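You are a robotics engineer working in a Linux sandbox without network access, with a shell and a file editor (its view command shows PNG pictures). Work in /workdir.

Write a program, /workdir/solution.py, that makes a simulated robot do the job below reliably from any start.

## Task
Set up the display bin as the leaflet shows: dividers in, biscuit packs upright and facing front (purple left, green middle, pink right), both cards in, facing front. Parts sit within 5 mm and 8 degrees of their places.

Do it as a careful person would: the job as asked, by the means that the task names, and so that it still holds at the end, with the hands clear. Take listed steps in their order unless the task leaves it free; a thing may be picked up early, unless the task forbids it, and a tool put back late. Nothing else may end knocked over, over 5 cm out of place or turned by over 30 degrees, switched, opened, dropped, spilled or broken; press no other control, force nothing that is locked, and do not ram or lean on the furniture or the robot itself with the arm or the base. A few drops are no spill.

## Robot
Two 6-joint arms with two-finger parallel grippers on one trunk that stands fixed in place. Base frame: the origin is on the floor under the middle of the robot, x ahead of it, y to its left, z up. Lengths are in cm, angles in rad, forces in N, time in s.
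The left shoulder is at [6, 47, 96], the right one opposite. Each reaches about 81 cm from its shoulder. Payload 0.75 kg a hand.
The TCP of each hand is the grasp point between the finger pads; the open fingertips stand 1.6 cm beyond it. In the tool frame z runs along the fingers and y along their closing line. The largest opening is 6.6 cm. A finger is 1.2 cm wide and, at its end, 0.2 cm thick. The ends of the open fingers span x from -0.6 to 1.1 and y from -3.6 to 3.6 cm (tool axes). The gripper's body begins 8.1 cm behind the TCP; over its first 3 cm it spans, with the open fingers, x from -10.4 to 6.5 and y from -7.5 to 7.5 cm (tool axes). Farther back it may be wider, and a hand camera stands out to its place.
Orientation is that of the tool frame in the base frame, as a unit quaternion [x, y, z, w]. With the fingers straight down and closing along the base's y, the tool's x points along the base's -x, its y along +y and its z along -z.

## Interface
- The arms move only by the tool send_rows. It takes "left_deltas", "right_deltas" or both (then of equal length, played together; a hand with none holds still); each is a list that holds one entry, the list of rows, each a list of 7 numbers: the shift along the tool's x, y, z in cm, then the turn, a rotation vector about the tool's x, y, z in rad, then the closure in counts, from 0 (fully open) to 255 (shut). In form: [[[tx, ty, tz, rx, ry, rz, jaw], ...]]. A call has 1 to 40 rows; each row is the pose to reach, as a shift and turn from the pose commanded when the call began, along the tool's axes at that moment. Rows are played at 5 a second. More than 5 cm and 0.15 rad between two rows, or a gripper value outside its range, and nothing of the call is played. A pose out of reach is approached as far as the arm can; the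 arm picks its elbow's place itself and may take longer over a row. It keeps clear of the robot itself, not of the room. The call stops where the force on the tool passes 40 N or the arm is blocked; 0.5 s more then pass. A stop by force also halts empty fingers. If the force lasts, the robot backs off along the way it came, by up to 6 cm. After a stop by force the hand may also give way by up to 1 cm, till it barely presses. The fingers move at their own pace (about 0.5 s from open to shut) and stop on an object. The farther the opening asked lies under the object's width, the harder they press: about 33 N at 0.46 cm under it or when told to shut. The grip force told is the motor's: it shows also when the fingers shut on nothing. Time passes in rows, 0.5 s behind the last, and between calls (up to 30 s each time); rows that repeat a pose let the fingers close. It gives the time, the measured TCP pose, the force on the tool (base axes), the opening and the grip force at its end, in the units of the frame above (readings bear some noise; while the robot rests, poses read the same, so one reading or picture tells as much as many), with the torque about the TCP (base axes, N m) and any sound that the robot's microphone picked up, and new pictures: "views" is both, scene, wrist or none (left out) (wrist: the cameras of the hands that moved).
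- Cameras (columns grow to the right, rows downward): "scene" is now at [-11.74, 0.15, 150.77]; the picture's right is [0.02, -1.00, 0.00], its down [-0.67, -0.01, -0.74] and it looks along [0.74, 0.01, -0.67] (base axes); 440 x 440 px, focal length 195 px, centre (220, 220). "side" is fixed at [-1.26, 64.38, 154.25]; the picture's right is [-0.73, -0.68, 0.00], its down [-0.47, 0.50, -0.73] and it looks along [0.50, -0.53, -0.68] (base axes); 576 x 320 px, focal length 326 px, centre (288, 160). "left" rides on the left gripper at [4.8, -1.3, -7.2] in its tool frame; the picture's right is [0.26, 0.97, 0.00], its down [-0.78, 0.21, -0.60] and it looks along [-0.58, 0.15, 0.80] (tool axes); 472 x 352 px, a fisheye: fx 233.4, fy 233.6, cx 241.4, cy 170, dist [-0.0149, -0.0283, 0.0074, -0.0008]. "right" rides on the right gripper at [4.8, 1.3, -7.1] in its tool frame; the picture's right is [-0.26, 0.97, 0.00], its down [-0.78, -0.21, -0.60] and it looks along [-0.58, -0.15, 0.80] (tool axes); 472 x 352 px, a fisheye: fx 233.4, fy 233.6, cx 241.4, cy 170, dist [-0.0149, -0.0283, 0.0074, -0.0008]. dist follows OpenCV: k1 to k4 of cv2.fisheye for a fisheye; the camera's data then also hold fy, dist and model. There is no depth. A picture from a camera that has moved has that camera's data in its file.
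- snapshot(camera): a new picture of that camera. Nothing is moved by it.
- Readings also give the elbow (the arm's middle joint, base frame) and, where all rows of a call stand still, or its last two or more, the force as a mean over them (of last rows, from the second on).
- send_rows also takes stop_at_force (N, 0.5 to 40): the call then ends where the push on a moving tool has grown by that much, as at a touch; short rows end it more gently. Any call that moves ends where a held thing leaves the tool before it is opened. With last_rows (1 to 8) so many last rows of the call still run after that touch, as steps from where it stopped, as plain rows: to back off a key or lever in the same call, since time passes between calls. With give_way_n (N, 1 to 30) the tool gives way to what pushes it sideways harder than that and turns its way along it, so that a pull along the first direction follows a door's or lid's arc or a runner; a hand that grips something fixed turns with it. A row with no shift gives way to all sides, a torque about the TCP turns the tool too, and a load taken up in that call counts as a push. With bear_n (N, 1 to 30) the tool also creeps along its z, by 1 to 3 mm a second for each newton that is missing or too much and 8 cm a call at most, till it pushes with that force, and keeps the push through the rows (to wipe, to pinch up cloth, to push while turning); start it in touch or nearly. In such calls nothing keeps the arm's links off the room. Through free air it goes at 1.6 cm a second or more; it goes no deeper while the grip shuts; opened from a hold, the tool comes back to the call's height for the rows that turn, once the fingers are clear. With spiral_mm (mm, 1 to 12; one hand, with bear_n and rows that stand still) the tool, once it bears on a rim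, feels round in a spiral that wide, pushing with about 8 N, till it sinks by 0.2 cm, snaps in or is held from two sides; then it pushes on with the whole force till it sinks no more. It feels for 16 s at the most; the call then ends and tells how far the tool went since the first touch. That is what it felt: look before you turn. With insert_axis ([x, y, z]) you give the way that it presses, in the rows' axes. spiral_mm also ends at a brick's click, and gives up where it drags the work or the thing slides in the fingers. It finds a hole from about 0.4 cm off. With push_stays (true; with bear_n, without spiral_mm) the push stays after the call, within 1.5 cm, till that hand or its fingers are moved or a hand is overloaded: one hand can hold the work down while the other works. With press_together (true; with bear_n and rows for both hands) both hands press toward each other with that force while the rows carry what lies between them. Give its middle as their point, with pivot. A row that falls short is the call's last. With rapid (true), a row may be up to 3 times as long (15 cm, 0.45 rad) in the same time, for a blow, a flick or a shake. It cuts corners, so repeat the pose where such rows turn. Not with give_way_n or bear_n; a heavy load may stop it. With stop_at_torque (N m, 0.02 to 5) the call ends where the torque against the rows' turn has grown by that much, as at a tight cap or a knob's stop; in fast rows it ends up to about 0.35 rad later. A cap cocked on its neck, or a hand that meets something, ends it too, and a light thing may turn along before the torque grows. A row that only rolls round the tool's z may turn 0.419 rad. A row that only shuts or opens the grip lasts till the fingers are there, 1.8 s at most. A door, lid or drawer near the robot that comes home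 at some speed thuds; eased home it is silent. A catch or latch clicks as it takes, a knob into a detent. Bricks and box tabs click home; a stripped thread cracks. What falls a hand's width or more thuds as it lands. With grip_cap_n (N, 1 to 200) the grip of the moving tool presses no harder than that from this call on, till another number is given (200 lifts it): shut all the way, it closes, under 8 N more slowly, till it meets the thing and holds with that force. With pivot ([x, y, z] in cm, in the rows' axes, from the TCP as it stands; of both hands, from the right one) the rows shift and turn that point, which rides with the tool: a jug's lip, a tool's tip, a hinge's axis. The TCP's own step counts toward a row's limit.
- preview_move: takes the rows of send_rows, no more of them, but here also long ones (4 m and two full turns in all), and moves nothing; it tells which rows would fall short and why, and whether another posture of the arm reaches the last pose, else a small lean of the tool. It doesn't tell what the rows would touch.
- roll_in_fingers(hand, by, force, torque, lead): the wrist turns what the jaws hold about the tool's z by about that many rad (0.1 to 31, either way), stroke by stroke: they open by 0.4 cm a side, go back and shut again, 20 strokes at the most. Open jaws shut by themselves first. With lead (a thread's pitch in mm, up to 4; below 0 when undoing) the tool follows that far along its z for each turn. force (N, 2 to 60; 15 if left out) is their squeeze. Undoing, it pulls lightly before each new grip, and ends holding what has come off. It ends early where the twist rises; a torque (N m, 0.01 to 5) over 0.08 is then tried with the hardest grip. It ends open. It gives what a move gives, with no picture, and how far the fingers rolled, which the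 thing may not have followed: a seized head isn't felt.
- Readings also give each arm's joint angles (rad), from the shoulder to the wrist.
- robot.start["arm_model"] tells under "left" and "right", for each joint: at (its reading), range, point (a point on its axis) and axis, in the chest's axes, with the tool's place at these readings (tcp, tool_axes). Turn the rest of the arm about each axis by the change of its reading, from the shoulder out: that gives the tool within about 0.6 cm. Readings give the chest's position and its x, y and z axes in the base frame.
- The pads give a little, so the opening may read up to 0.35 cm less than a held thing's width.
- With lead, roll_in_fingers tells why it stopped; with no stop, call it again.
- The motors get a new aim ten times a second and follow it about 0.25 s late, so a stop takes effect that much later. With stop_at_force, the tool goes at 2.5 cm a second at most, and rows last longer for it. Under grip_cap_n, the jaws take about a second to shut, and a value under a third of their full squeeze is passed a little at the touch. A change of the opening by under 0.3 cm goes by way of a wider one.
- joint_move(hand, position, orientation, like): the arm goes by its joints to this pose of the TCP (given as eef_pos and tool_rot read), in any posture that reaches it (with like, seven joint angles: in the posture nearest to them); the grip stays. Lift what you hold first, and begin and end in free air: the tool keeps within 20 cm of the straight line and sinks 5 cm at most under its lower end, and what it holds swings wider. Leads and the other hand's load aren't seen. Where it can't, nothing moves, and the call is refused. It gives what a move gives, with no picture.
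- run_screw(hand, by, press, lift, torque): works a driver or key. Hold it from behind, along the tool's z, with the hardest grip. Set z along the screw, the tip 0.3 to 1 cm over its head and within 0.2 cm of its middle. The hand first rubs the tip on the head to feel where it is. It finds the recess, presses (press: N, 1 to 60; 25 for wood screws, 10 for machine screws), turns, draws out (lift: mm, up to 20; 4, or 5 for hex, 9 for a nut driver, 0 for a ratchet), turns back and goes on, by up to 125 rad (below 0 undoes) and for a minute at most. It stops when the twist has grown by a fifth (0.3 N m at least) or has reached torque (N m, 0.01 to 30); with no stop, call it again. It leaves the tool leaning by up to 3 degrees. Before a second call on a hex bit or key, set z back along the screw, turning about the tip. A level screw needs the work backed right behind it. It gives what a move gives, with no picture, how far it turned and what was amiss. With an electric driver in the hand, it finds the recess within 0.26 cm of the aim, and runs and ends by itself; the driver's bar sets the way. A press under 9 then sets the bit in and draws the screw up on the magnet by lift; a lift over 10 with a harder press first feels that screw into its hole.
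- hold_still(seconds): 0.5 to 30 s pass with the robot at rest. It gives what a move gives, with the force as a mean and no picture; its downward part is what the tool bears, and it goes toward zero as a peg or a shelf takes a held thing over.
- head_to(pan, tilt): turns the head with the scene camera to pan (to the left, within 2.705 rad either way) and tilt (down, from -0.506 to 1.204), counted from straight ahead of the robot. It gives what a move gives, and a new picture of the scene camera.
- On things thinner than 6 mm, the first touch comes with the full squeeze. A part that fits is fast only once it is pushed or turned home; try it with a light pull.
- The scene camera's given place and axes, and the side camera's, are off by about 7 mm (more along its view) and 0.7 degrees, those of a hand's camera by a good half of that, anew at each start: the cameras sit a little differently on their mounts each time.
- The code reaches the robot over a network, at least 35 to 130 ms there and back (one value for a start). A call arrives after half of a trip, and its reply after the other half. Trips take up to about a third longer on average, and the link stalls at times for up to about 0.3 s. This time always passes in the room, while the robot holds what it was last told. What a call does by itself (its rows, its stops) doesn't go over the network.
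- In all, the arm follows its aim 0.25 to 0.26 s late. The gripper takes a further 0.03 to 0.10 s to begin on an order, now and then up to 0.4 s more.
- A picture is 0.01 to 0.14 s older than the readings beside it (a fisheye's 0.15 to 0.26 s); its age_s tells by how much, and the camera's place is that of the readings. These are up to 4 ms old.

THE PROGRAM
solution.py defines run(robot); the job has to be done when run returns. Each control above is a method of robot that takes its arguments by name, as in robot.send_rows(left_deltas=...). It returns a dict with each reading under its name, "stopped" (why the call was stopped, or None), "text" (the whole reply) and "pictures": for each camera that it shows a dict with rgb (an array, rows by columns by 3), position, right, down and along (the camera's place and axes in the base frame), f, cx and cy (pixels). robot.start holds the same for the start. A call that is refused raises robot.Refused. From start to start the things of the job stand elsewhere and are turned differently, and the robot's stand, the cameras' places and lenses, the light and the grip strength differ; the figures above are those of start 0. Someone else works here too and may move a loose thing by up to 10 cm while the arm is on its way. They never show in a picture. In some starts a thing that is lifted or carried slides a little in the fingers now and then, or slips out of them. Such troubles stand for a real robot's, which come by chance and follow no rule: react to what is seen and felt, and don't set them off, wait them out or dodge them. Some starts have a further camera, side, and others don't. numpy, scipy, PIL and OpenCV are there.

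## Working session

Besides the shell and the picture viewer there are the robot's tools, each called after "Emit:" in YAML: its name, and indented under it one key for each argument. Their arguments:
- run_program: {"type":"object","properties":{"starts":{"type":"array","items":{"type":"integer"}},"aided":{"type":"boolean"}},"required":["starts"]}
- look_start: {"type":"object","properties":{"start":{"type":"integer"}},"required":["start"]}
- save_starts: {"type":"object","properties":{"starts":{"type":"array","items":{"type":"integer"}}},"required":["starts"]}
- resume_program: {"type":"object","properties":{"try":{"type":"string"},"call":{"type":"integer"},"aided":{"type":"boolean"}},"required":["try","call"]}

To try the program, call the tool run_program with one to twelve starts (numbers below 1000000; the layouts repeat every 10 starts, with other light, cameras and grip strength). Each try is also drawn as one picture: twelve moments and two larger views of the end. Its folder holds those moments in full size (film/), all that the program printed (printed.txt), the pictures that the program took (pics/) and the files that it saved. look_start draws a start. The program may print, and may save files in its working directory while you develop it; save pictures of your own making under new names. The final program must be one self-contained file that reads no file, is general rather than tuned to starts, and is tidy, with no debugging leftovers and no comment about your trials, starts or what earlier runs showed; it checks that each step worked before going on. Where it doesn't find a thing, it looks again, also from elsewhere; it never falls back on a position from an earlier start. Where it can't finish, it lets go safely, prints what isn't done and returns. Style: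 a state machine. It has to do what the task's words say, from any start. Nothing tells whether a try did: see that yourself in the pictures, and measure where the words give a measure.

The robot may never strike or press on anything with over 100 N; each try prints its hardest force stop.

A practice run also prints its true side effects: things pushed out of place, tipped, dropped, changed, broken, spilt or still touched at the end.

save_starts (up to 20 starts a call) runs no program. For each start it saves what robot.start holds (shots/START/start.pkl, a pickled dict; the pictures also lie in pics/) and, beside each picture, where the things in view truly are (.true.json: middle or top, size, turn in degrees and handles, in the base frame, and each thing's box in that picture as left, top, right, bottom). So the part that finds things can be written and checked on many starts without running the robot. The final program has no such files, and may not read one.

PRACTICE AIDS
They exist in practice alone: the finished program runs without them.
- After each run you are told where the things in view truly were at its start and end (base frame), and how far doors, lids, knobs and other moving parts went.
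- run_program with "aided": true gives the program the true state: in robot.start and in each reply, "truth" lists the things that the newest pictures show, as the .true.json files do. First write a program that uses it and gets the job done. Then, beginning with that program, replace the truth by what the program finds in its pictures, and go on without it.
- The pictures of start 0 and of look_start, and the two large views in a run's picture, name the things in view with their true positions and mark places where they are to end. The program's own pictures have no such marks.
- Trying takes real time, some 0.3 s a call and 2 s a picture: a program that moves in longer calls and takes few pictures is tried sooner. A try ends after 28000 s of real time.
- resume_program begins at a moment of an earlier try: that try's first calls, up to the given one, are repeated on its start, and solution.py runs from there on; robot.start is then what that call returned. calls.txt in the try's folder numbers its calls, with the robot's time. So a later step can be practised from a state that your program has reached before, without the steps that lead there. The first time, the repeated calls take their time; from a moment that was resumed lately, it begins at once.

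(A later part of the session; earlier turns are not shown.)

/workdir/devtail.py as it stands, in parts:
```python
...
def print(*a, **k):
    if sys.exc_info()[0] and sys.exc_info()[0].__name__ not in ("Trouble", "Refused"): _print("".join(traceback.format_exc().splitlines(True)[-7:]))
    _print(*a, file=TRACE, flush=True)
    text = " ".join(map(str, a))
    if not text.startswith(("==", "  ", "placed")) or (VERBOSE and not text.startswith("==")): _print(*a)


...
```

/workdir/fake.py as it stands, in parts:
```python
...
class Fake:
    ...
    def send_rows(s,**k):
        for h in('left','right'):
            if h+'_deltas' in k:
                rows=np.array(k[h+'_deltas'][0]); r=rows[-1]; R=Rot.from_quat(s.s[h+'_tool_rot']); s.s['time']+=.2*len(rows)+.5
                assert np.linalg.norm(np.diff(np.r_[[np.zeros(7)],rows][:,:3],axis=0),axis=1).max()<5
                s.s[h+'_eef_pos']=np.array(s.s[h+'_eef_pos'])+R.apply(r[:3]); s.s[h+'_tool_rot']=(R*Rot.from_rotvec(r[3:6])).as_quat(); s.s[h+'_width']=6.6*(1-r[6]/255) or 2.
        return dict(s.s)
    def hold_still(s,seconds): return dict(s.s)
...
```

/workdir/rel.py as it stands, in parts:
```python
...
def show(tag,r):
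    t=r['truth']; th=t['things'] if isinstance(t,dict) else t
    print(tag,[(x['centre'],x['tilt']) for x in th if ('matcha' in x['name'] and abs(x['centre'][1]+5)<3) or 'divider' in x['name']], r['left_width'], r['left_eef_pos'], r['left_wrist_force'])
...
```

```bash
cd /workdir; cut -c1-150 t81.out | head -90
```

```text
1101 888 n16 bin 0.79/72 | 83/124@-0.0 84/125@-0.0 83/124@+0.0 23/44@+3.3 | 150/213@-0.1 150/212@-0.1 151/213@-0.0 69/187@+3.4
1101 891 n16 bin 0.77/73 | 83/122@-0.1 82/121@-0.1 84/122@-0.1 17/53@+3.2 | 137/195@-0.1 135/195@-0.1 138/195@-0.1 56/155@+3.2
1101 896 n16 bin 0.79/57 | 82/121@-0.1 76/123@-0.1 70/120@-0.0 18/43@+2.6 | 120/199@-0.0 118/198@-0.1 119/199@-0.0 46/167@+3.2
1101 922 n17 bin 0.66/65 | 84/129@-0.1 84/123@-0.1 84/129@-0.0 37/64@+3.4 | 123/241@+0.0 144/243@-0.0 138/237@+0.0 104/225@+3.3
1101 927 n17 bin 0.67/58 | 77/116@-0.0 77/116@-0.0 77/116@+0.0 34/62@+3.4 | 119/240@+0.1 144/242@+0.0 133/230@+0.1 113/231@+3.3
1101 934 n17 bin 0.55/62 | 85/122@-0.1 90/125@-0.2 83/122@-0.0 36/47@+3.1 | 135/232@+0.0 148/260@-0.2 149/255@+0.0 111/220@+3.2
1101 962 n18 bin 0.69/40 | 46/115@-0.1 52/78@-0.8 42/101@+0.3 54/171@+3.1 | 130/260@-0.2 83/238@-1.3 113/292@+1.3 153/325@+3.0
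1101 971 n18 bin 0.40/25 | 91/139@+0.0 97/132@-1.1 72/149@+1.0 47/81@+2.7 | 110/302@-0.0 224/303@-1.2 106/325@+1.2 109/356@+2.9
1101 986 n18 bin 0.41/30 | 43/95@-0.1 31/64@-1.4 34/92@+1.2 75/135@+3.2 | 56/194@+0.0 103/167@-1.3 61/224@+0.9 77/304@+3.3
1101 992 n18 bin 0.44/30 | 42/95@-0.1 32/63@-1.5 34/93@+1.2 61/140@+3.2 | 52/195@+0.0 106/172@-1.3 57/223@+0.9 75/309@+3.6
1101 1000 n18 bin 0.40/30 | 45/92@-0.2 34/63@-1.4 34/91@+1.2 74/143@+3.2 | 54/192@-0.0 109/174@-1.3 59/223@+0.8 75/313@+3.5
1101 1004 n19 bin 0.88/16 | 72/159@-0.0 61/153@-1.4 64/151@+1.2 63/116@+3.0 | 225/339@-0.1 106/345@-1.3 103/338@+1.2 189/355@+3.0
1100 982 n16 bin 0.75/72 | 94/128@-0.1 93/128@-0.1 97/128@-0.0 29/65@+3.1 | 165/227@+0.0 172/228@-0.0 166/227@+0.0 76/208@+3.3
1100 985 n16 bin 0.72/72 | 91/131@-0.0 91/131@-0.1 90/131@-0.0 30/63@+3.0 | 157/213@+0.0 156/212@-0.0 153/214@+0.0 77/178@+3.3
1100 990 n16 bin 0.77/57 | 85/133@-0.1 91/136@-0.0 89/134@-0.1 34/73@+2.5 | 144/227@-0.0 147/227@-0.1 144/227@-0.0 73/199@+3.7
1100 1017 n17 bin 0.65/54 | 92/127@-0.1 92/127@-0.1 90/127@-0.1 57/97@+2.3 | 145/197@+0.0 145/197@-0.0 144/197@+0.0 93/188@+2.6
1100 1022 n17 bin 0.65/47 | 92/113@-0.2 95/113@-0.2 92/113@-0.1 52/76@+2.9 | 150/183@-0.0 151/183@-0.1 150/183@-0.0 94/180@+2.6
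1100 1029 n17 bin 0.64/47 | 99/122@-0.2 98/122@-0.2 96/123@-0.1 40/60@+2.9 | 169/215@-0.1 168/215@-0.1 168/215@-0.1 87/204@+2.7
1100 1056 n18 bin 0.52/40 | 59/94@-0.2 52/78@-0.6 57/98@+0.4 61/132@+3.1 | 176/256@-0.2 95/247@-1.2 105/293@+1.5 175/312@+3.0
1100 1064 n18 bin 0.50/41 | 58/94@-0.1 50/78@-1.1 56/99@+0.4 59/141@+3.1 | 174/259@-0.2 94/248@-1.2 107/294@+1.7 179/317@+3.0
1100 1068 n19 bin 0.88/26 | 141/194@-0.0 103/174@-0.8 112/202@+1.1 75/138@+3.5 | 259/363@-0.0 115/335@-1.4 144/377@+1.1 197/414@+3.1
1102 949 n16 bin 0.80/71 | 85/118@-0.0 87/118@-0.0 84/118@+0.0 18/50@+3.2 | 153/201@-0.1 153/201@-0.1 154/200@-0.1 61/179@+3.2
1102 952 n16 bin 0.78/72 | 82/118@-0.0 82/118@-0.1 82/119@-0.0 19/53@+3.3 | 144/187@-0.1 143/186@-0.1 145/187@-0.1 56/152@+3.1
1102 957 n16 bin 0.79/58 | 80/125@-0.1 85/126@-0.1 77/127@+0.1 21/59@+3.0 | 144/210@-0.0 144/210@-0.0 145/209@+0.0 61/173@+3.6
1102 982 n17 bin 0.83/44 | 66/92@+0.0 69/92@-0.0 69/94@+0.1 47/63@+2.4 | 134/176@+0.0 131/179@-0.0 134/175@+0.0 82/183@+2.8
1102 987 n17 bin 0.84/37 | 70/85@-0.0 70/85@-0.0 70/85@+0.0 39/49@+2.5 | 131/172@-0.1 131/172@-0.1 132/172@-0.0 78/180@+3.0
1102 994 n17 bin 0.82/37 | 83/107@+0.1 85/109@+0.0 84/107@+0.1 41/63@+2.7 | 150/205@-0.0 143/206@-0.1 156/206@+0.0 80/188@+2.7
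1102 1020 n18 bin 0.76/32 | 89/95@-0.1 53/64@-1.1 81/93@+0.3 88/148@+3.1 | 129/177@-0.1 78/171@-1.1 84/224@+1.4 133/294@+3.0
1102 1028 n18 bin 0.83/33 | 87/94@-0.1 52/63@-1.1 80/93@+0.3 95/149@+3.1 | 127/180@-0.2 75/171@-1.1 82/229@+1.4 137/293@+3.0
1102 1032 n19 bin 0.83/24 | 128/164@+0.0 88/151@-1.0 108/153@+1.0 82/108@+3.7 | 256/338@-0.0 128/344@-1.2 129/329@+1.1 204/390@+3.2
1103 902 n16 bin 0.75/68 | 84/119@-0.0 82/119@-0.1 85/119@+0.0 15/59@+3.4 | 136/202@-0.0 137/202@-0.1 136/202@-0.0 61/190@+3.4
1103 905 n16 bin 0.71/70 | 83/120@-0.0 83/120@-0.1 84/120@+0.0 21/60@+3.2 | 127/189@+0.0 128/188@-0.0 127/189@+0.0 55/163@+3.3
1103 910 n16 bin 0.72/54 | 74/121@-0.0 75/121@-0.1 80/124@+0.1 20/72@+2.5 | 113/199@-0.0 113/201@+0.0 130/205@+0.2 53/176@+3.9
1103 934 n17 bin 0.85/51 | 104/121@-0.1 103/121@-0.1 104/121@-0.0 52/76@+2.9 | 183/207@+0.1 182/207@+0.0 181/207@+0.1 112/197@+2.9
1103 939 n17 bin 0.80/44 | 92/107@-0.0 93/107@-0.0 92/107@+0.0 48/74@+2.7 | 167/188@+0.1 167/188@+0.1 168/189@+0.1 111/192@+3.0
1103 946 n17 bin 0.86/43 | 102/117@-0.0 102/117@-0.0 101/117@+0.0 43/67@+2.7 | 186/216@+0.1 186/216@+0.1 185/217@+0.1 112/204@+2.9
1103 973 n18 bin 0.81/32 | 93/96@-0.0 53/62@-1.0 82/92@+0.1 91/145@+3.2 | 147/179@-0.1 77/154@-1.0 81/219@+1.4 154/295@+3.0
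1103 981 n18 bin 0.74/31 | 91/94@-0.0 52/61@-1.0 81/88@+0.1 98/150@+3.2 | 146/178@-0.1 79/155@-1.0 82/221@+1.4 161/295@+3.0
1103 985 n19 bin 0.80/20 | 118/155@+0.0 79/137@-1.0 101/153@+1.1 73/116@+3.5 | 250/329@-0.1 116/319@-1.2 134/326@+1.1 191/387@+3.0
1104 897 n16 bin 0.76/72 | 83/120@-0.0 90/121@-0.0 88/120@-0.0 20/52@+3.2 | 149/208@+0.1 150/208@+0.0 149/208@+0.1 63/184@+3.4
1104 900 n16 bin 0.76/72 | 88/120@-0.1 92/121@-0.1 90/121@-0.0 21/51@+3.2 | 138/192@+0.0 140/191@+0.0 134/192@+0.1 58/153@+3.3
1104 905 n16 bin 0.84/57 | 84/122@-0.0 75/124@-0.0 75/123@+0.0 25/66@+2.6 | 114/197@+0.0 109/201@+0.1 116/196@+0.1 59/160@+4.1
1104 931 n17 bin 0.65/67 | 78/123@+0.0 85/123@-0.0 78/123@+0.1 44/73@+3.2 | 150/252@-0.1 172/290@-0.1 142/253@+0.0 96/224@+3.6
1104 936 n17 bin 0.60/67 | 83/117@+0.0 88/127@-0.0 79/117@+0.0 45/75@+3.1 | 135/249@-0.1 174/289@-0.1 173/290@-0.0 95/234@+3.4
1104 943 n17 bin 0.56/65 | 85/138@-0.0 96/148@-0.1 85/138@+0.0 45/77@+3.2 | 156/284@-0.1 193/326@-0.1 214/329@-0.0 103/245@+2.9
1104 969 n18 bin 0.76/34 | 93/96@-0.1 51/62@-1.1 86/90@+0.2 90/146@+3.2 | 140/179@-0.1 75/162@-1.1 88/221@+1.3 139/289@+3.1
1104 977 n18 bin 0.76/33 | 93/95@-0.1 50/60@-1.1 83/92@+0.1 101/149@+3.1 | 138/179@-0.1 77/160@-1.1 88/224@+1.3 150/293@+3.1
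1104 981 n19 bin 0.82/22 | 112/157@-0.0 85/148@-1.3 88/152@+1.2 69/113@+3.4 | 248/338@-0.0 114/328@-1.3 116/327@+1.2 197/394@+3.1
1105 917 n16 bin 0.63/86 | 114/156@-0.1 114/157@-0.1 112/156@-0.1 58/107@+3.3 | 192/271@-0.2 188/269@-0.2 191/270@-0.1 120/260@+3.2
1105 920 n16 bin 0.63/85 | 114/156@-0.1 115/156@-0.1 114/156@-0.1 58/102@+3.3 | 172/247@-0.2 169/246@-0.3 173/247@-0.2 104/223@+3.2
1105 925 n16 bin 0.60/74 | 95/144@-0.1 94/144@-0.1 94/144@-0.1 40/88@+3.0 | 144/237@-0.3 144/236@-0.3 145/236@-0.2 73/211@+3.2
1105 953 n17 bin 0.61/60 | 60/115@+0.0 63/116@-0.0 61/115@+0.1 27/42@+3.3 | 129/206@-0.0 128/223@-0.1 130/207@+0.0 77/177@+3.8
1105 960 n17 bin 0.70/55 | 67/116@+0.1 68/120@+0.0 67/116@+0.1 40/58@+3.3 | 120/206@+0.1 113/205@-0.1 119/203@+0.3 65/174@+3.3
1105 965 n17 bin 0.73/48 | 89/114@+0.1 87/114@+0.0 89/114@+0.1 71/79@+2.9 | 130/211@+0.1 129/211@+0.1 129/211@+0.2 112/205@+3.4
1105 972 n17 bin 0.70/45 | 102/135@+0.2 100/135@+0.2 103/136@+0.3 58/79@+3.3 | 159/248@+0.4 152/248@+0.3 160/248@+0.5 98/219@+3.4
1105 1001 n18 bin 0.31/41 | 76/106@-0.2 58/82@-1.2 70/111@+0.4 75/142@+3.0 | 179/263@-0.2 135/254@-0.8 136/278@+1.2 182/323@+3.0
1105 1009 n18 bin 0.35/34 | 75/105@-0.1 57/81@-1.3 72/108@+0.4 75/145@+3.1 | 179/262@-0.1 136/254@-0.7 130/270@+1.0 188/326@+3.1
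1105 1013 n19 bin 0.72/39 | 164/212@-0.0 71/174@-0.9 141/220@+1.1 91/150@+3.6 | 234/367@-0.0 120/345@-1.2 175/387@+1.1 179/409@+3.2
1106 916 n16 bin 0.73/72 | 81/111@-0.1 82/111@-0.1 81/111@-0.0 17/44@+3.2 | 151/185@-0.0 151/185@-0.0 151/185@+0.0 56/164@+3.2
1106 919 n16 bin 0.74/72 | 80/110@-0.0 81/111@-0.0 81/108@+0.0 15/44@+3.3 | 136/166@+0.0 135/166@-0.0 136/166@+0.0 45/131@+3.3
1106 924 n16 bin 0.75/57 | 74/111@-0.1 79/112@-0.1 78/112@-0.1 18/58@+2.7 | 121/183@-0.0 121/183@-0.1 129/184@-0.0 40/156@+3.3
1106 947 n17 bin 0.85/40 | 90/110@+0.1 90/110@+0.1 90/111@+0.1 57/79@+2.3 | 175/207@+0.1 175/207@+0.1 175/207@+0.1 103/211@+2.9
1106 992 n17 bin 0.84/53 | 88/112@+0.1 89/113@+0.1 89/111@+0.1 66/95@+1.6 | 168/205@+0.1 169/205@+0.1 170/205@+0.1 93/196@+3.1
1106 1001 n17 bin 0.76/50 | 100/124@-0.1 101/124@-0.1 98/123@-0.0 52/79@+2.3 | 180/215@-0.0 180/215@-0.0 180/215@-0.0 99/201@+2.9
1106 1006 n17 bin 0.80/45 | 93/109@+0.0 93/109@-0.0 94/108@+0.0 47/71@+2.4 | 168/198@+0.0 166/197@+0.0 166/198@+0.0 100/196@+2.9
1106 1013 n17 bin 0.80/45 | 103/127@-0.0 103/127@-0.0 104/127@+0.0 43/76@+2.8 | 188/235@+0.0 188/235@-0.0 190/234@+0.0 95/212@+2.8
1106 1038 n18 bin 0.80/35 | 86/94@-0.2 53/66@-1.3 82/95@+0.3 84/145@+3.0 | 129/189@-0.2 78/171@-1.1 95/242@+1.7 132/303@+3.0
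1106 1046 n18 bin 0.74/32 | 82/92@-0.2 52/64@-1.0 81/94@+0.3 89/147@+3.0 | 122/187@-0.2 80/171@-1.1 93/238@+1.7 134/304@+3.0
1106 1050 n19 bin 0.82/28 | 134/177@+0.0 78/154@-1.3 101/160@+1.1 89/123@+3.5 | 263/352@-0.1 134/343@-1.3 136/350@+1.1 219/394@+3.1
1107 965 n16 bin 0.78/71 | 93/116@-0.0 94/117@-0.1 93/118@-0.0 21/53@+3.3 | 168/200@-0.0 169/200@-0.0 169/201@+0.0 64/177@+3.2
1107 968 n16 bin 0.75/69 | 92/116@+0.0 91/116@-0.0 93/117@+0.0 20/51@+3.1 | 150/183@+0.0 149/183@+0.0 149/183@+0.0 60/151@+3.2
1107 973 n16 bin 0.74/54 | 82/119@-0.0 83/119@-0.1 82/122@+0.0 21/64@+2.6 | 140/197@-0.1 137/197@-0.1 142/199@+0.1 60/168@+3.5
1107 1001 n17 bin 0.69/62 | 95/130@-0.1 133/177@-0.1 95/131@-0.0 53/86@+3.1 | 219/289@+0.0 220/289@-0.0 220/289@+0.0 134/238@+3.2
1107 1006 n17 bin 0.61/60 | 133/167@-0.1 133/169@-0.1 133/169@-0.1 50/85@+2.9 | 225/287@+0.0 224/287@+0.0 225/287@+0.1 151/243@+3.2
1107 1013 n17 bin 0.64/59 | 146/188@-0.2 146/186@-0.2 145/186@-0.1 79/121@+2.9 | 242/317@-0.1 244/315@-0.1 241/317@-0.0 167/288@+2.9
1107 1037 n18 bin 0.73/33 | 96/99@+0.0 51/64@-1.2 89/98@+0.4 91/145@+3.2 | 146/178@-0.0 77/159@-1.0 78/212@+1.2 147/289@+3.2
1107 1045 n18 bin 0.73/33 | 94/98@+0.0 55/66@-1.1 86/96@+0.4 97/149@+3.2 | 144/179@-0.0 75/169@-1.0 83/222@+1.4 154/294@+3.1
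1107 1049 n19 bin 0.79/24 | 132/179@+0.0 105/162@-0.8 126/183@+1.1 81/130@+3.6 | 269/348@-0.0 124/330@-1.3 141/363@+1.1 210/409@+3.2
1108 820 n16 bin 0.76/70 | 99/128@-0.1 100/128@-0.1 97/128@-0.1 29/63@+3.0 | 190/225@-0.0 187/225@-0.0 187/225@-0.0 76/194@+3.2
1108 823 n16 bin 0.78/68 | 100/131@-0.0 101/131@-0.1 100/131@-0.0 34/63@+3.0 | 177/214@+0.0 179/216@-0.0 177/216@+0.0 83/176@+3.3
1108 828 n16 bin 0.81/55 | 95/135@-0.0 94/135@-0.0 97/136@+0.0 36/79@+2.4 | 175/236@+0.1 170/235@+0.0 172/235@+0.1 79/201@+3.8
1108 853 n17 bin 0.67/59 | 88/121@+0.1 88/121@+0.1 88/121@+0.2 52/75@+3.2 | 149/225@+0.1 149/226@+0.1 150/225@+0.2 121/216@+3.2
1108 858 n17 bin 0.60/58 | 83/111@+0.1 83/111@+0.1 83/111@+0.1 52/78@+3.2 | 145/218@+0.1 145/221@+0.1 145/218@+0.1 128/242@+3.3
1108 865 n17 bin 0.55/58 | 96/130@+0.0 98/131@-0.0 96/130@+0.1 50/71@+3.1 | 171/256@+0.0 172/257@-0.0 169/257@+0.1 122/226@+3.1
1108 892 n18 bin 0.77/31 | 93/95@-0.1 58/68@-1.1 84/95@+0.3 96/146@+3.1 | 139/175@-0.1 74/160@-1.1 91/229@+1.4 145/294@+3.1
1108 900 n18 bin 0.77/31 | 92/95@-0.0 58/71@-1.1 83/94@+0.3 101/150@+3.2 | 141/175@-0.1 78/161@-1.0 92/228@+1.4 153/298@+3.1
1108 904 n19 bin 0.79/28 | 121/163@+0.0 85/142@-1.2 107/158@+1.1 79/115@+3.5 | 234/337@-0.1 132/325@-1.3 144/339@+1.1 189/396@+3.0
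1109 903 n16 bin 0.71/81 | 117/163@+0.0 117/163@-0.0 116/163@+0.1 66/114@+3.3 | 227/297@-0.0 228/297@-0.0 220/298@-0.0 136/267@+3.3
1109 906 n16 bin 0.73/83 | 112/164@-0.0 112/163@-0.1 111/165@+0.0 57/99@+3.2 | 212/282@-0.0 213/282@-0.0 213/283@+0.0 125/235@+3.2
1109 911 n16 bin 0.69/73 | 106/164@-0.0 104/164@-0.1 107/164@+0.0 45/96@+3.0 | 208/296@-0.0 208/297@-0.0 207/297@+0.0 121/257@+3.3
```

```bash
cd /workdir && echo 0 > rel_n && cat > rel_exp.py <<'EOF'
import copy
k=int(open('/workdir/rel_n').read()); open('/workdir/rel_n','w').write(str(k+1))
from scipy.spatial.transform import Rotation
def row(r,d=(0,0,0),w=None):
    R=Rotation.from_quat(r['left_tool_rot']).as_matrix()
    return [*map(float,R.T@np.array(d)),0,0,0,255 if w is None else float(255*(1-w/6.6))]
print('variant',k)
if k==0:
    r=robot.send_rows(**C[595][2]); r=robot.hold_still(seconds=2); show('still',r)
    for w in (2.36,2.7,3.05,3.4):
        r=robot.send_rows(left_deltas=[[row(r,w=w)]]); show(w,r)
if k==1:
    kw=copy.deepcopy(C[595][2]); kw['left_deltas'][0]=kw['left_deltas'][0][:-1]
    r=robot.send_rows(**kw); show('higher',r); show('open',robot.send_rows(**C[596][2]))
if k==2:
    r=robot.send_rows(**C[595][2]); r=robot.send_rows(left_deltas=[[row(r,(-0.3,0,0))]]); show('front',r); show('open',robot.send_rows(**C[596][2]))
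EOF
```

```text
(no output)
```

Emit:
resume_program:
  try: "063_start1105"
  call: 594
  aided: true

```text
start 1105: the program ran to its end; ended at 1126 s after 6 calls; force stops 0; side effects: w matcha3 is still touched; picture: runs/065_start1105/film.png
truly, at the start (base frame, cm): bin divider middle [65.7, -36.3, 77.6], turned -98.0 degrees; bin divider middle [68.7, -36.7, 77.6], turned -98.0 degrees; price ticket middle [62.6, -35.9, 77.0], turned -98.0 degrees; header card middle [71.7, -37.1, 78.2], turned -98.0 degrees; blueberry biscuit pack middle [66.0, -53.1, 75.0], turned 118.0 degrees; blueberry biscuit pack middle [35.5, 9.8, 75.0], turned -62.0 degrees; blueberry biscuit pack middle [63.5, 28.0, 75.0], turned -92.0 degrees; blueberry biscuit pack middle [32.7, -31.2, 75.0], turned -129.0 degrees; blueberry biscuit pack middle [45.7, 15.6, 75.0], turned -75.0 degrees; matcha biscuit pack middle [51.7, -36.8, 75.0], turned -76.0 degrees; matcha biscuit pack middle [55.5, 21.0, 75.0], turned -94.0 degrees; matcha biscuit pack middle [53.3, -53.9, 75.0], turned -56.0 degrees; matcha biscuit pack middle [52.4, 34.7, 75.0], turned -81.0 degrees; matcha biscuit pack middle [64.6, 41.6, 75.0], turned -96.0 degrees; strawberry biscuit pack middle [43.3, 28.7, 75.0], turned -92.0 degrees; strawberry biscuit pack middle [45.6, -25.3, 75.0], turned -90.0 degrees
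truly, at the end (base frame, cm): bin divider middle [47.6, -0.9, 77.5], turned -179.0 degrees; bin divider middle [47.8, -9.7, 77.5], turned -179.0 degrees; price ticket middle [57.9, -35.7, 77.0], turned -100.0 degrees; header card middle [67.3, -37.3, 78.2], turned -100.0 degrees; blueberry biscuit pack middle [41.0, 3.4, 77.3], turned -89.0 degrees; blueberry biscuit pack middle [44.3, 3.1, 77.3], turned -89.0 degrees; blueberry biscuit pack middle [50.7, 3.4, 77.3], turned -89.0 degrees; blueberry biscuit pack middle [53.8, 3.4, 77.3], turned -89.0 degrees; blueberry biscuit pack middle [47.4, 3.4, 77.3], turned -89.0 degrees; matcha biscuit pack middle [41.1, -38.7, 75.0], turned -91.0 degrees; matcha biscuit pack middle [54.0, -5.2, 77.3], turned -89.0 degrees; matcha biscuit pack middle [47.6, -5.3, 77.3], turned -89.0 degrees; matcha biscuit pack middle [50.9, -5.0, 77.3], turned -89.0 degrees; matcha biscuit pack middle [64.6, 41.6, 75.0], turned -96.0 degrees; strawberry biscuit pack middle [43.3, 28.7, 75.0], turned -92.0 degrees; strawberry biscuit pack middle [45.6, -25.3, 75.0], turned -90.0 degrees
variant 0
still [([47.6, -0.9, 77.5], 0), ([47.8, -9.7, 77.5], 3), ([54.0, -5.2, 77.3], 88), ([47.6, -5.3, 77.8], 89), ([50.8, -4.9, 77.3], 91)] 2.04 [48.08, -4.28, 80.93] [-4.1, 4.1, 1.0]
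2.36 [([47.6, -0.9, 77.5], 0), ([47.8, -9.7, 77.5], 3), ([54.0, -5.2, 77.3], 88), ([47.6, -5.3, 77.3], 91), ([50.9, -5.0, 77.3], 86)] 2.41 [48.01, -4.39, 80.91] [-5.1, 5.1, 1.2]
2.7 [([47.6, -0.9, 77.5], 0), ([47.8, -9.7, 77.5], 3), ([54.0, -5.2, 77.3], 88), ([47.6, -5.3, 77.3], 91), ([50.9, -5.0, 77.3], 86)] 2.7 [48.07, -4.5, 80.99] [0.5, -0.4, 1.5]
3.05 [([47.6, -0.9, 77.5], 0), ([47.8, -9.7, 77.5], 3), ([54.0, -5.2, 77.3], 88), ([47.6, -5.3, 77.3], 91), ([50.9, -5.0, 77.3], 86)] 3.11 [48.12, -4.51, 80.97] [2.6, -1.2, 0.8]
3.4 [([47.6, -0.9, 77.5], 0), ([47.8, -9.7, 77.5], 3), ([54.0, -5.2, 77.3], 88), ([47.6, -5.3, 77.3], 91), ([50.9, -5.0, 77.3], 85)] 3.4 [48.1, -4.52, 80.97] [-1.2, 0.2, 1.2]
```

Emit:
resume_program:
  try: "063_start1105"
  call: 594
  aided: true

```text
start 1105: the program ran to its end; ended at 1120 s after 2 calls; force stops 0; side effects: w matcha2 is still touched; picture: runs/066_start1105/film.png
truly, at the start (base frame, cm): bin divider middle [65.7, -36.3, 77.6], turned -98.0 degrees; bin divider middle [68.7, -36.7, 77.6], turned -98.0 degrees; price ticket middle [62.6, -35.9, 77.0], turned -98.0 degrees; header card middle [71.7, -37.1, 78.2], turned -98.0 degrees; blueberry biscuit pack middle [66.0, -53.1, 75.0], turned 118.0 degrees; blueberry biscuit pack middle [35.5, 9.8, 75.0], turned -62.0 degrees; blueberry biscuit pack middle [63.5, 28.0, 75.0], turned -92.0 degrees; blueberry biscuit pack middle [32.7, -31.2, 75.0], turned -129.0 degrees; blueberry biscuit pack middle [45.7, 15.6, 75.0], turned -75.0 degrees; matcha biscuit pack middle [51.7, -36.8, 75.0], turned -76.0 degrees; matcha biscuit pack middle [55.5, 21.0, 75.0], turned -94.0 degrees; matcha biscuit pack middle [53.3, -53.9, 75.0], turned -56.0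 degrees; matcha biscuit pack middle [52.4, 34.7, 75.0], turned -81.0 degrees; matcha biscuit pack middle [64.6, 41.6, 75.0], turned -96.0 degrees; strawberry biscuit pack middle [43.3, 28.7, 75.0], turned -92.0 degrees; strawberry biscuit pack middle [45.6, -25.3, 75.0], turned -90.0 degrees
truly, at the end (base frame, cm): bin divider middle [47.6, -0.9, 77.5], turned -179.0 degrees; bin divider middle [47.8, -9.7, 77.5], turned -179.0 degrees; price ticket middle [57.9, -35.7, 77.0], turned -100.0 degrees; header card middle [67.3, -37.3, 78.2], turned -100.0 degrees; blueberry biscuit pack middle [41.0, 3.4, 77.3], turned -89.0 degrees; blueberry biscuit pack middle [44.3, 3.1, 77.3], turned -89.0 degrees; blueberry biscuit pack middle [50.7, 3.4, 77.3], turned -89.0 degrees; blueberry biscuit pack middle [53.8, 3.4, 77.3], turned -89.0 degrees; blueberry biscuit pack middle [47.4, 3.4, 77.3], turned -89.0 degrees; matcha biscuit pack middle [41.1, -38.7, 75.0], turned -91.0 degrees; matcha biscuit pack middle [54.0, -5.2, 77.3], turned -89.0 degrees; matcha biscuit pack middle [47.8, -5.3, 77.3], turned -89.0 degrees; matcha biscuit pack middle [50.8, -5.0, 77.3], turned -89.0 degrees; matcha biscuit pack middle [64.6, 41.6, 75.0], turned -96.0 degrees; strawberry biscuit pack middle [43.3, 28.7, 75.0], turned -92.0 degrees; strawberry biscuit pack middle [45.6, -25.3, 75.0], turned -90.0 degrees
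variant 1
higher [([47.6, -0.9, 77.5], 0), ([47.8, -9.7, 77.5], 3), ([54.0, -5.2, 77.3], 88), ([47.7, -5.2, 78.3], 89), ([50.8, -4.9, 77.3], 91)] 2.04 [48.08, -4.14, 81.42] [-4.1, 6.1, 2.0]
open [([47.6, -0.9, 77.5], 0), ([47.8, -9.7, 77.5], 3), ([54.0, -5.2, 77.3], 88), ([47.8, -5.3, 77.3], 81), ([50.8, -5.0, 77.3], 88)] 2.63 [48.22, -4.33, 81.51] [1.5, -1.1, 0.4]
```

Emit:
resume_program:
  try: "063_start1105"
  call: 594
  aided: true

```text
start 1105: the program ran to its end; ended at 1121 s after 3 calls; force stops 0; side effects: none; picture: runs/067_start1105/film.png
truly, at the start (base frame, cm): bin divider middle [65.7, -36.3, 77.6], turned -98.0 degrees; bin divider middle [68.7, -36.7, 77.6], turned -98.0 degrees; price ticket middle [62.6, -35.9, 77.0], turned -98.0 degrees; header card middle [71.7, -37.1, 78.2], turned -98.0 degrees; blueberry biscuit pack middle [66.0, -53.1, 75.0], turned 118.0 degrees; blueberry biscuit pack middle [35.5, 9.8, 75.0], turned -62.0 degrees; blueberry biscuit pack middle [63.5, 28.0, 75.0], turned -92.0 degrees; blueberry biscuit pack middle [32.7, -31.2, 75.0], turned -129.0 degrees; blueberry biscuit pack middle [45.7, 15.6, 75.0], turned -75.0 degrees; matcha biscuit pack middle [51.7, -36.8, 75.0], turned -76.0 degrees; matcha biscuit pack middle [55.5, 21.0, 75.0], turned -94.0 degrees; matcha biscuit pack middle [53.3, -53.9, 75.0], turned -56.0 degrees; matcha biscuit pack middle [52.4, 34.7, 75.0], turned -81.0 degrees; matcha biscuit pack middle [64.6, 41.6, 75.0], turned -96.0 degrees; strawberry biscuit pack middle [43.3, 28.7, 75.0], turned -92.0 degrees; strawberry biscuit pack middle [45.6, -25.3, 75.0], turned -90.0 degrees
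truly, at the end (base frame, cm): bin divider middle [47.6, -0.9, 77.5], turned -179.0 degrees; bin divider middle [47.8, -9.7, 77.5], turned -179.0 degrees; price ticket middle [57.9, -35.7, 77.0], turned -100.0 degrees; header card middle [67.3, -37.3, 78.2], turned -100.0 degrees; blueberry biscuit pack middle [41.0, 3.4, 77.3], turned -89.0 degrees; blueberry biscuit pack middle [44.3, 3.1, 77.3], turned -89.0 degrees; blueberry biscuit pack middle [50.7, 3.4, 77.3], turned -89.0 degrees; blueberry biscuit pack middle [53.8, 3.4, 77.3], turned -89.0 degrees; blueberry biscuit pack middle [47.4, 3.4, 77.3], turned -89.0 degrees; matcha biscuit pack middle [41.1, -38.7, 75.0], turned -91.0 degrees; matcha biscuit pack middle [54.0, -5.2, 77.3], turned -89.0 degrees; matcha biscuit pack middle [47.6, -5.5, 77.3], turned -89.0 degrees; matcha biscuit pack middle [51.1, -5.0, 77.2], turned -89.0 degrees; matcha biscuit pack middle [64.6, 41.6, 75.0], turned -96.0 degrees; strawberry biscuit pack middle [43.3, 28.7, 75.0], turned -92.0 degrees; strawberry biscuit pack middle [45.6, -25.3, 75.0], turned -90.0 degrees
variant 2
front [([47.6, -0.9, 77.5], 0), ([47.8, -9.7, 77.5], 3), ([54.0, -5.2, 77.3], 88), ([47.6, -5.5, 77.7], 90), ([50.8, -4.9, 77.3], 91)] 2.04 [48.05, -4.39, 80.82] [3.0, -2.7, 0.6]
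open [([47.6, -0.9, 77.5], 0), ([47.8, -9.7, 77.5], 3), ([54.0, -5.2, 77.3], 88), ([47.6, -5.5, 77.3], 90), ([51.1, -5.0, 77.2], 70)] 2.66 [47.84, -4.48, 80.62] [2.2, -2.0, 0.1]
```

```bash
cd /workdir && cat >> rel_exp.py <<'EOF'
def brief(tag,r):
    t=r['truth']; th=t['things'] if isinstance(t,dict) else t
    print(tag,[(x['centre'][0],x['centre'][1],x['centre'][2],x['tilt']) for x in th if ('matcha' in x['name'] and abs(x['centre'][1]+5)<3 and x['centre'][0]<52)],[x['tilt'] for x in th if 'blue' in x['name']], r['left_width'], r['left_eef_pos'], 't%.1f'%r['time'])
def cycle(r,lift):
    r=robot.send_rows(left_deltas=[[row(r)]],grip_cap_n=8)
    if lift: r=robot.send_rows(left_deltas=[[row(r,(0,0,lift))]]); brief(' lifted',r)
    r=robot.send_rows(left_deltas=[[row(r,w=2.64)]]); brief('fast, lift %.1f'%lift,r)
    if lift: r=robot.send_rows(left_deltas=[[row(r,(0,0,-lift),w=2.64)]])
    return r
if k==3:
    r=robot.send_rows(**C[595][2]); brief('down',r)
    r=robot.send_rows(left_deltas=[[row(r,w=w) for w in (1.9,2.0,2.1,2.2,2.3,2.4,2.5,2.6)]]); brief('ramp',r)
    for lift in (0,0,0,0.8,0.8,0.8): r=cycle(r,lift)
if k==4:
    r=robot.send_rows(**C[595][2]); brief('down',r)
    r=robot.send_rows(left_deltas=[[row(r)]],grip_cap_n=1.5); brief('cap %s'%r['left_gripper_force'],r)
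    r=robot.send_rows(left_deltas=[[row(r,w=2.64)]]); brief('open',r)
    for lift in (0.8,0.8,0,0): r=cycle(r,lift)
EOF
```

```text
(no output)
```

Emit:
resume_program:
  try: "063_start1105"
  call: 594
  aided: true

```text
start 1105: the program ran to its end; ended at 1142 s after 20 calls; force stops 0; side effects: none; picture: runs/068_start1105/film.png
truly, at the start (base frame, cm): bin divider middle [65.7, -36.3, 77.6], turned -98.0 degrees; bin divider middle [68.7, -36.7, 77.6], turned -98.0 degrees; price ticket middle [62.6, -35.9, 77.0], turned -98.0 degrees; header card middle [71.7, -37.1, 78.2], turned -98.0 degrees; blueberry biscuit pack middle [66.0, -53.1, 75.0], turned 118.0 degrees; blueberry biscuit pack middle [35.5, 9.8, 75.0], turned -62.0 degrees; blueberry biscuit pack middle [63.5, 28.0, 75.0], turned -92.0 degrees; blueberry biscuit pack middle [32.7, -31.2, 75.0], turned -129.0 degrees; blueberry biscuit pack middle [45.7, 15.6, 75.0], turned -75.0 degrees; matcha biscuit pack middle [51.7, -36.8, 75.0], turned -76.0 degrees; matcha biscuit pack middle [55.5, 21.0, 75.0], turned -94.0 degrees; matcha biscuit pack middle [53.3, -53.9, 75.0], turned -56.0 degrees; matcha biscuit pack middle [52.4, 34.7, 75.0], turned -81.0 degrees; matcha biscuit pack middle [64.6, 41.6, 75.0], turned -96.0 degrees; strawberry biscuit pack middle [43.3, 28.7, 75.0], turned -92.0 degrees; strawberry biscuit pack middle [45.6, -25.3, 75.0], turned -90.0 degrees
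truly, at the end (base frame, cm): bin divider middle [47.6, -0.9, 77.5], turned -179.0 degrees; bin divider middle [47.8, -9.7, 77.5], turned -179.0 degrees; price ticket middle [57.9, -35.7, 77.0], turned -100.0 degrees; header card middle [67.3, -37.3, 78.2], turned -100.0 degrees; blueberry biscuit pack middle [41.0, 3.4, 77.3], turned -89.0 degrees; blueberry biscuit pack middle [44.3, 3.1, 77.3], turned -89.0 degrees; blueberry biscuit pack middle [50.7, 3.4, 77.3], turned -89.0 degrees; blueberry biscuit pack middle [53.8, 3.4, 77.3], turned -89.0 degrees; blueberry biscuit pack middle [47.4, 3.4, 77.3], turned -89.0 degrees; matcha biscuit pack middle [41.1, -38.7, 75.0], turned -91.0 degrees; matcha biscuit pack middle [54.0, -5.2, 77.3], turned -89.0 degrees; matcha biscuit pack middle [47.6, -5.5, 77.3], turned -89.0 degrees; matcha biscuit pack middle [50.9, -5.0, 77.3], turned -89.0 degrees; matcha biscuit pack middle [64.6, 41.6, 75.0], turned -96.0 degrees; strawberry biscuit pack middle [43.3, 28.7, 75.0], turned -92.0 degrees; strawberry biscuit pack middle [45.6, -25.3, 75.0], turned -90.0 degrees
variant 3
down [(47.6, -5.3, 77.8, 89), (50.8, -4.9, 77.3, 91)] [90, 88, 88, 90, 90] 2.04 [48.09, -4.2, 80.92] t1118.2
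ramp [(47.6, -5.3, 77.3, 90), (50.9, -5.0, 77.3, 85)] [90, 88, 88, 90, 90] 2.63 [48.02, -4.45, 80.96] t1121.5
fast, lift 0.0 [(47.6, -5.3, 77.3, 90), (50.9, -5.0, 77.3, 85)] [90, 88, 88, 90, 90] 2.66 [48.02, -4.45, 80.95] t1123.7
fast, lift 0.0 [(47.6, -5.3, 77.3, 90), (50.9, -5.0, 77.3, 85)] [90, 88, 88, 90, 90] 2.66 [48.02, -4.46, 80.93] t1126.1
fast, lift 0.0 [(47.6, -5.3, 77.3, 90), (50.9, -5.0, 77.3, 85)] [90, 88, 88, 90, 90] 2.63 [48.02, -4.48, 80.92] t1128.8
 lifted [(47.6, -5.3, 77.3, 90), (50.9, -5.0, 77.3, 85)] [90, 88, 88, 90, 90] 2.04 [48.04, -4.48, 80.92] t1130.9
fast, lift 0.8 [(47.6, -5.3, 77.3, 90), (50.9, -5.0, 77.3, 85)] [90, 88, 88, 90, 90] 3.07 [47.9, -4.29, 80.77] t1132.3
 lifted [(47.6, -5.4, 77.3, 89), (50.9, -5.0, 77.3, 85)] [90, 88, 88, 90, 90] 2.04 [48.07, -4.53, 81.01] t1135.0
fast, lift 0.8 [(47.6, -5.4, 77.3, 90), (50.9, -5.0, 77.3, 85)] [90, 88, 88, 90, 90] 2.74 [47.96, -4.45, 80.85] t1136.5
 lifted [(47.6, -5.5, 77.3, 91), (50.9, -5.0, 77.3, 85)] [90, 88, 88, 90, 90] 2.04 [48.01, -4.64, 80.91] t1139.9
fast, lift 0.8 [(47.6, -5.5, 77.3, 91), (50.9, -5.0, 77.3, 84)] [90, 88, 88, 90, 90] 2.66 [47.77, -4.54, 80.9] t1140.9
```

Emit:
resume_program:
  try: "063_start1105"
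  call: 594
  aided: true

```text
start 1105: the program ran to its end; ended at 1135 s after 15 calls; force stops 0; side effects: none; picture: runs/069_start1105/film.png
truly, at the start (base frame, cm): bin divider middle [65.7, -36.3, 77.6], turned -98.0 degrees; bin divider middle [68.7, -36.7, 77.6], turned -98.0 degrees; price ticket middle [62.6, -35.9, 77.0], turned -98.0 degrees; header card middle [71.7, -37.1, 78.2], turned -98.0 degrees; blueberry biscuit pack middle [66.0, -53.1, 75.0], turned 118.0 degrees; blueberry biscuit pack middle [35.5, 9.8, 75.0], turned -62.0 degrees; blueberry biscuit pack middle [63.5, 28.0, 75.0], turned -92.0 degrees; blueberry biscuit pack middle [32.7, -31.2, 75.0], turned -129.0 degrees; blueberry biscuit pack middle [45.7, 15.6, 75.0], turned -75.0 degrees; matcha biscuit pack middle [51.7, -36.8, 75.0], turned -76.0 degrees; matcha biscuit pack middle [55.5, 21.0, 75.0], turned -94.0 degrees; matcha biscuit pack middle [53.3, -53.9, 75.0], turned -56.0 degrees; matcha biscuit pack middle [52.4, 34.7, 75.0], turned -81.0 degrees; matcha biscuit pack middle [64.6, 41.6, 75.0], turned -96.0 degrees; strawberry biscuit pack middle [43.3, 28.7, 75.0], turned -92.0 degrees; strawberry biscuit pack middle [45.6, -25.3, 75.0], turned -90.0 degrees
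truly, at the end (base frame, cm): bin divider middle [47.6, -0.9, 77.5], turned -179.0 degrees; bin divider middle [47.8, -9.7, 77.5], turned -179.0 degrees; price ticket middle [57.9, -35.7, 77.0], turned -100.0 degrees; header card middle [67.3, -37.3, 78.2], turned -100.0 degrees; blueberry biscuit pack middle [41.0, 3.4, 77.3], turned -89.0 degrees; blueberry biscuit pack middle [44.3, 3.1, 77.3], turned -89.0 degrees; blueberry biscuit pack middle [50.7, 3.4, 77.3], turned -89.0 degrees; blueberry biscuit pack middle [53.8, 3.4, 77.3], turned -89.0 degrees; blueberry biscuit pack middle [47.4, 3.4, 77.3], turned -89.0 degrees; matcha biscuit pack middle [41.1, -38.7, 75.0], turned -91.0 degrees; matcha biscuit pack middle [54.0, -5.2, 77.3], turned -89.0 degrees; matcha biscuit pack middle [47.7, -5.3, 77.3], turned -89.0 degrees; matcha biscuit pack middle [51.1, -5.0, 77.2], turned -89.0 degrees; matcha biscuit pack middle [64.6, 41.6, 75.0], turned -96.0 degrees; strawberry biscuit pack middle [43.3, 28.7, 75.0], turned -92.0 degrees; strawberry biscuit pack middle [45.6, -25.3, 75.0], turned -90.0 degrees
variant 4
down [(47.6, -5.3, 77.8, 89), (50.8, -4.9, 77.3, 91)] [90, 88, 88, 90, 90] 2.04 [48.05, -4.26, 80.9] t1118.2
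cap 2.3 [(47.7, -5.4, 77.8, 90), (50.8, -4.9, 77.3, 91)] [90, 88, 88, 90, 90] 2.07 [48.1, -4.37, 80.9] t1119.5
open [(47.6, -5.4, 77.3, 90), (51.1, -5.0, 77.2, 71)] [90, 88, 88, 90, 90] 2.66 [48.02, -4.47, 80.91] t1120.6
 lifted [(47.6, -5.4, 77.3, 90), (51.1, -5.0, 77.2, 71)] [90, 88, 88, 90, 90] 2.04 [48.04, -4.47, 80.91] t1122.9
fast, lift 0.8 [(47.6, -5.4, 77.3, 90), (51.1, -5.0, 77.2, 71)] [90, 88, 88, 90, 90] 2.7 [47.81, -4.22, 80.48] t1124.5
 lifted [(47.6, -5.3, 77.3, 91), (51.1, -5.0, 77.2, 71)] [90, 88, 88, 90, 90] 2.07 [47.98, -4.2, 80.53] t1127.6
fast, lift 0.8 [(47.6, -5.3, 77.3, 91), (51.1, -5.0, 77.2, 71)] [90, 88, 88, 90, 90] 2.66 [48.0, -4.15, 80.52] t1128.9
fast, lift 0.0 [(47.6, -5.3, 77.3, 89), (51.1, -5.0, 77.2, 71)] [90, 88, 88, 90, 90] 2.66 [48.19, -4.33, 80.7] t1132.0
fast, lift 0.0 [(47.7, -5.3, 77.3, 87), (51.1, -5.0, 77.2, 70)] [90, 88, 88, 90, 90] 2.66 [48.16, -4.36, 80.83] t1134.7
```

```bash
cd /workdir && cat >> rel_exp.py <<'EOF'
def up(w):
    kw=copy.deepcopy(C[597][2])
    for x in kw['left_deltas'][0]: x[6]=float(255*(1-w/6.6))
    brief('up',robot.send_rows(**kw))
if k in (5,6,7,8):
    r=robot.send_rows(**C[595][2]); brief('down',r); w={5:2.64,6:2.37,7:2.37,8:2.2}[k]
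    r=robot.send_rows(left_deltas=[[row(r,w=w)]],**({'grip_cap_n':200} if k<7 else {})); brief('open %s'%r['left_gripper_force'],r); up(w)
    if k==5:
        for cap in (8,200,8,200):
            ws=[]
            for i in range(5):
                robot.send_rows(left_deltas=[[row(r,w=2.0)]],grip_cap_n=cap); t=robot.hold_still(seconds=0.5)['time']
                q=robot.send_rows(left_deltas=[[row(r,w=2.6)]]); ws.append((q['left_width'],round(q['time']-t,1)))
            print(cap,ws)
EOF
```

```text
(no output)
```

Emit:
resume_program:
  try: "063_start1105"
  call: 594
  aided: true

```text
start 1105: the program ran to its end; ended at 1188 s after 63 calls; force stops 0; side effects: none; picture: runs/070_start1105/film.png
truly, at the start (base frame, cm): bin divider middle [65.7, -36.3, 77.6], turned -98.0 degrees; bin divider middle [68.7, -36.7, 77.6], turned -98.0 degrees; price ticket middle [62.6, -35.9, 77.0], turned -98.0 degrees; header card middle [71.7, -37.1, 78.2], turned -98.0 degrees; blueberry biscuit pack middle [66.0, -53.1, 75.0], turned 118.0 degrees; blueberry biscuit pack middle [35.5, 9.8, 75.0], turned -62.0 degrees; blueberry biscuit pack middle [63.5, 28.0, 75.0], turned -92.0 degrees; blueberry biscuit pack middle [32.7, -31.2, 75.0], turned -129.0 degrees; blueberry biscuit pack middle [45.7, 15.6, 75.0], turned -75.0 degrees; matcha biscuit pack middle [51.7, -36.8, 75.0], turned -76.0 degrees; matcha biscuit pack middle [55.5, 21.0, 75.0], turned -94.0 degrees; matcha biscuit pack middle [53.3, -53.9, 75.0], turned -56.0 degrees; matcha biscuit pack middle [52.4, 34.7, 75.0], turned -81.0 degrees; matcha biscuit pack middle [64.6, 41.6, 75.0], turned -96.0 degrees; strawberry biscuit pack middle [43.3, 28.7, 75.0], turned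 -92.0 degrees; strawberry biscuit pack middle [45.6, -25.3, 75.0], turned -90.0 degrees
truly, at the end (base frame, cm): bin divider middle [47.6, -0.9, 77.5], turned -179.0 degrees; bin divider middle [47.8, -9.7, 77.5], turned -179.0 degrees; price ticket middle [57.9, -35.7, 77.0], turned -100.0 degrees; header card middle [67.3, -37.3, 78.2], turned -100.0 degrees; blueberry biscuit pack middle [41.0, 3.4, 77.3], turned -89.0 degrees; blueberry biscuit pack middle [44.3, 3.1, 77.3], turned -89.0 degrees; blueberry biscuit pack middle [50.7, 3.4, 77.3], turned -89.0 degrees; blueberry biscuit pack middle [53.8, 3.4, 77.3], turned -89.0 degrees; blueberry biscuit pack middle [47.4, 3.4, 77.3], turned -89.0 degrees; matcha biscuit pack middle [41.1, -38.7, 75.0], turned -91.0 degrees; matcha biscuit pack middle [54.0, -5.2, 77.3], turned -89.0 degrees; matcha biscuit pack middle [47.8, -5.3, 77.3], turned -89.0 degrees; matcha biscuit pack middle [51.1, -5.0, 77.2], turned -90.0 degrees; matcha biscuit pack middle [64.6, 41.6, 75.0], turned -96.0 degrees; strawberry biscuit pack middle [43.3, 28.7, 75.0], turned -92.0 degrees; strawberry biscuit pack middle [45.6, -25.3, 75.0], turned -90.0 degrees
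variant 5
down [(47.6, -5.3, 77.8, 89), (50.8, -4.9, 77.3, 91)] [90, 88, 88, 90, 90] 2.04 [48.05, -4.25, 80.95] t1118.2
open 0.1 [(47.8, -5.3, 77.3, 83), (51.1, -5.0, 77.2, 73)] [90, 88, 88, 90, 90] 2.66 [48.14, -4.36, 80.99] t1119.2
up [(47.8, -5.3, 77.3, 82), (51.1, -5.0, 77.2, 73)] [90, 88, 88, 90, 90] 2.66 [47.9, -4.44, 86.88] t1121.5
8 [(2.59, 1.1), (2.59, 1.0), (2.66, 1.0), (2.59, 1.1), (2.55, 0.8)]
200 [(2.55, 0.8), (2.55, 1.0), (2.55, 1.0), (2.55, 1.1), (2.55, 0.8)]
8 [(2.55, 1.0), (2.63, 1.0), (2.55, 0.9), (2.55, 1.0), (2.63, 1.0)]
200 [(2.63, 1.2), (2.63, 1.1), (2.63, 1.1), (2.63, 0.9), (2.63, 0.8)]
```

Emit:
resume_program:
  try: "063_start1105"
  call: 594
  aided: true

```text
start 1105: the program ran to its end; ended at 1122 s after 3 calls; force stops 0; side effects: none; picture: runs/071_start1105/film.png
truly, at the start (base frame, cm): bin divider middle [65.7, -36.3, 77.6], turned -98.0 degrees; bin divider middle [68.7, -36.7, 77.6], turned -98.0 degrees; price ticket middle [62.6, -35.9, 77.0], turned -98.0 degrees; header card middle [71.7, -37.1, 78.2], turned -98.0 degrees; blueberry biscuit pack middle [66.0, -53.1, 75.0], turned 118.0 degrees; blueberry biscuit pack middle [35.5, 9.8, 75.0], turned -62.0 degrees; blueberry biscuit pack middle [63.5, 28.0, 75.0], turned -92.0 degrees; blueberry biscuit pack middle [32.7, -31.2, 75.0], turned -129.0 degrees; blueberry biscuit pack middle [45.7, 15.6, 75.0], turned -75.0 degrees; matcha biscuit pack middle [51.7, -36.8, 75.0], turned -76.0 degrees; matcha biscuit pack middle [55.5, 21.0, 75.0], turned -94.0 degrees; matcha biscuit pack middle [53.3, -53.9, 75.0], turned -56.0 degrees; matcha biscuit pack middle [52.4, 34.7, 75.0], turned -81.0 degrees; matcha biscuit pack middle [64.6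, 41.6, 75.0], turned -96.0 degrees; strawberry biscuit pack middle [43.3, 28.7, 75.0], turned -92.0 degrees; strawberry biscuit pack middle [45.6, -25.3, 75.0], turned -90.0 degrees
truly, at the end (base frame, cm): bin divider middle [47.6, -0.9, 77.5], turned -179.0 degrees; bin divider middle [47.8, -9.7, 77.5], turned -179.0 degrees; price ticket middle [57.9, -35.7, 77.0], turned -100.0 degrees; header card middle [67.3, -37.3, 78.2], turned -100.0 degrees; blueberry biscuit pack middle [41.0, 3.4, 77.3], turned -89.0 degrees; blueberry biscuit pack middle [44.3, 3.1, 77.3], turned -89.0 degrees; blueberry biscuit pack middle [50.7, 3.4, 77.3], turned -89.0 degrees; blueberry biscuit pack middle [53.8, 3.4, 77.3], turned -89.0 degrees; blueberry biscuit pack middle [47.4, 3.4, 77.3], turned -89.0 degrees; matcha biscuit pack middle [41.1, -38.7, 75.0], turned -91.0 degrees; matcha biscuit pack middle [54.0, -5.2, 77.3], turned -89.0 degrees; matcha biscuit pack middle [47.7, -5.4, 77.3], turned -90.0 degrees; matcha biscuit pack middle [51.1, -5.0, 77.2], turned -90.0 degrees; matcha biscuit pack middle [64.6, 41.6, 75.0], turned -96.0 degrees; strawberry biscuit pack middle [43.3, 28.7, 75.0], turned -92.0 degrees; strawberry biscuit pack middle [45.6, -25.3, 75.0], turned -90.0 degrees
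variant 6
down [(47.6, -5.3, 77.8, 89), (50.8, -4.9, 77.3, 91)] [90, 88, 88, 90, 90] 2.04 [48.05, -4.25, 80.95] t1118.2
open 0.1 [(47.7, -5.4, 77.3, 86), (51.1, -5.0, 77.2, 73)] [90, 88, 88, 90, 90] 2.37 [48.14, -4.36, 80.99] t1119.6
up [(47.7, -5.4, 77.3, 86), (51.1, -5.0, 77.2, 73)] [90, 88, 88, 90, 90] 2.37 [47.94, -4.42, 86.96] t1121.8
```

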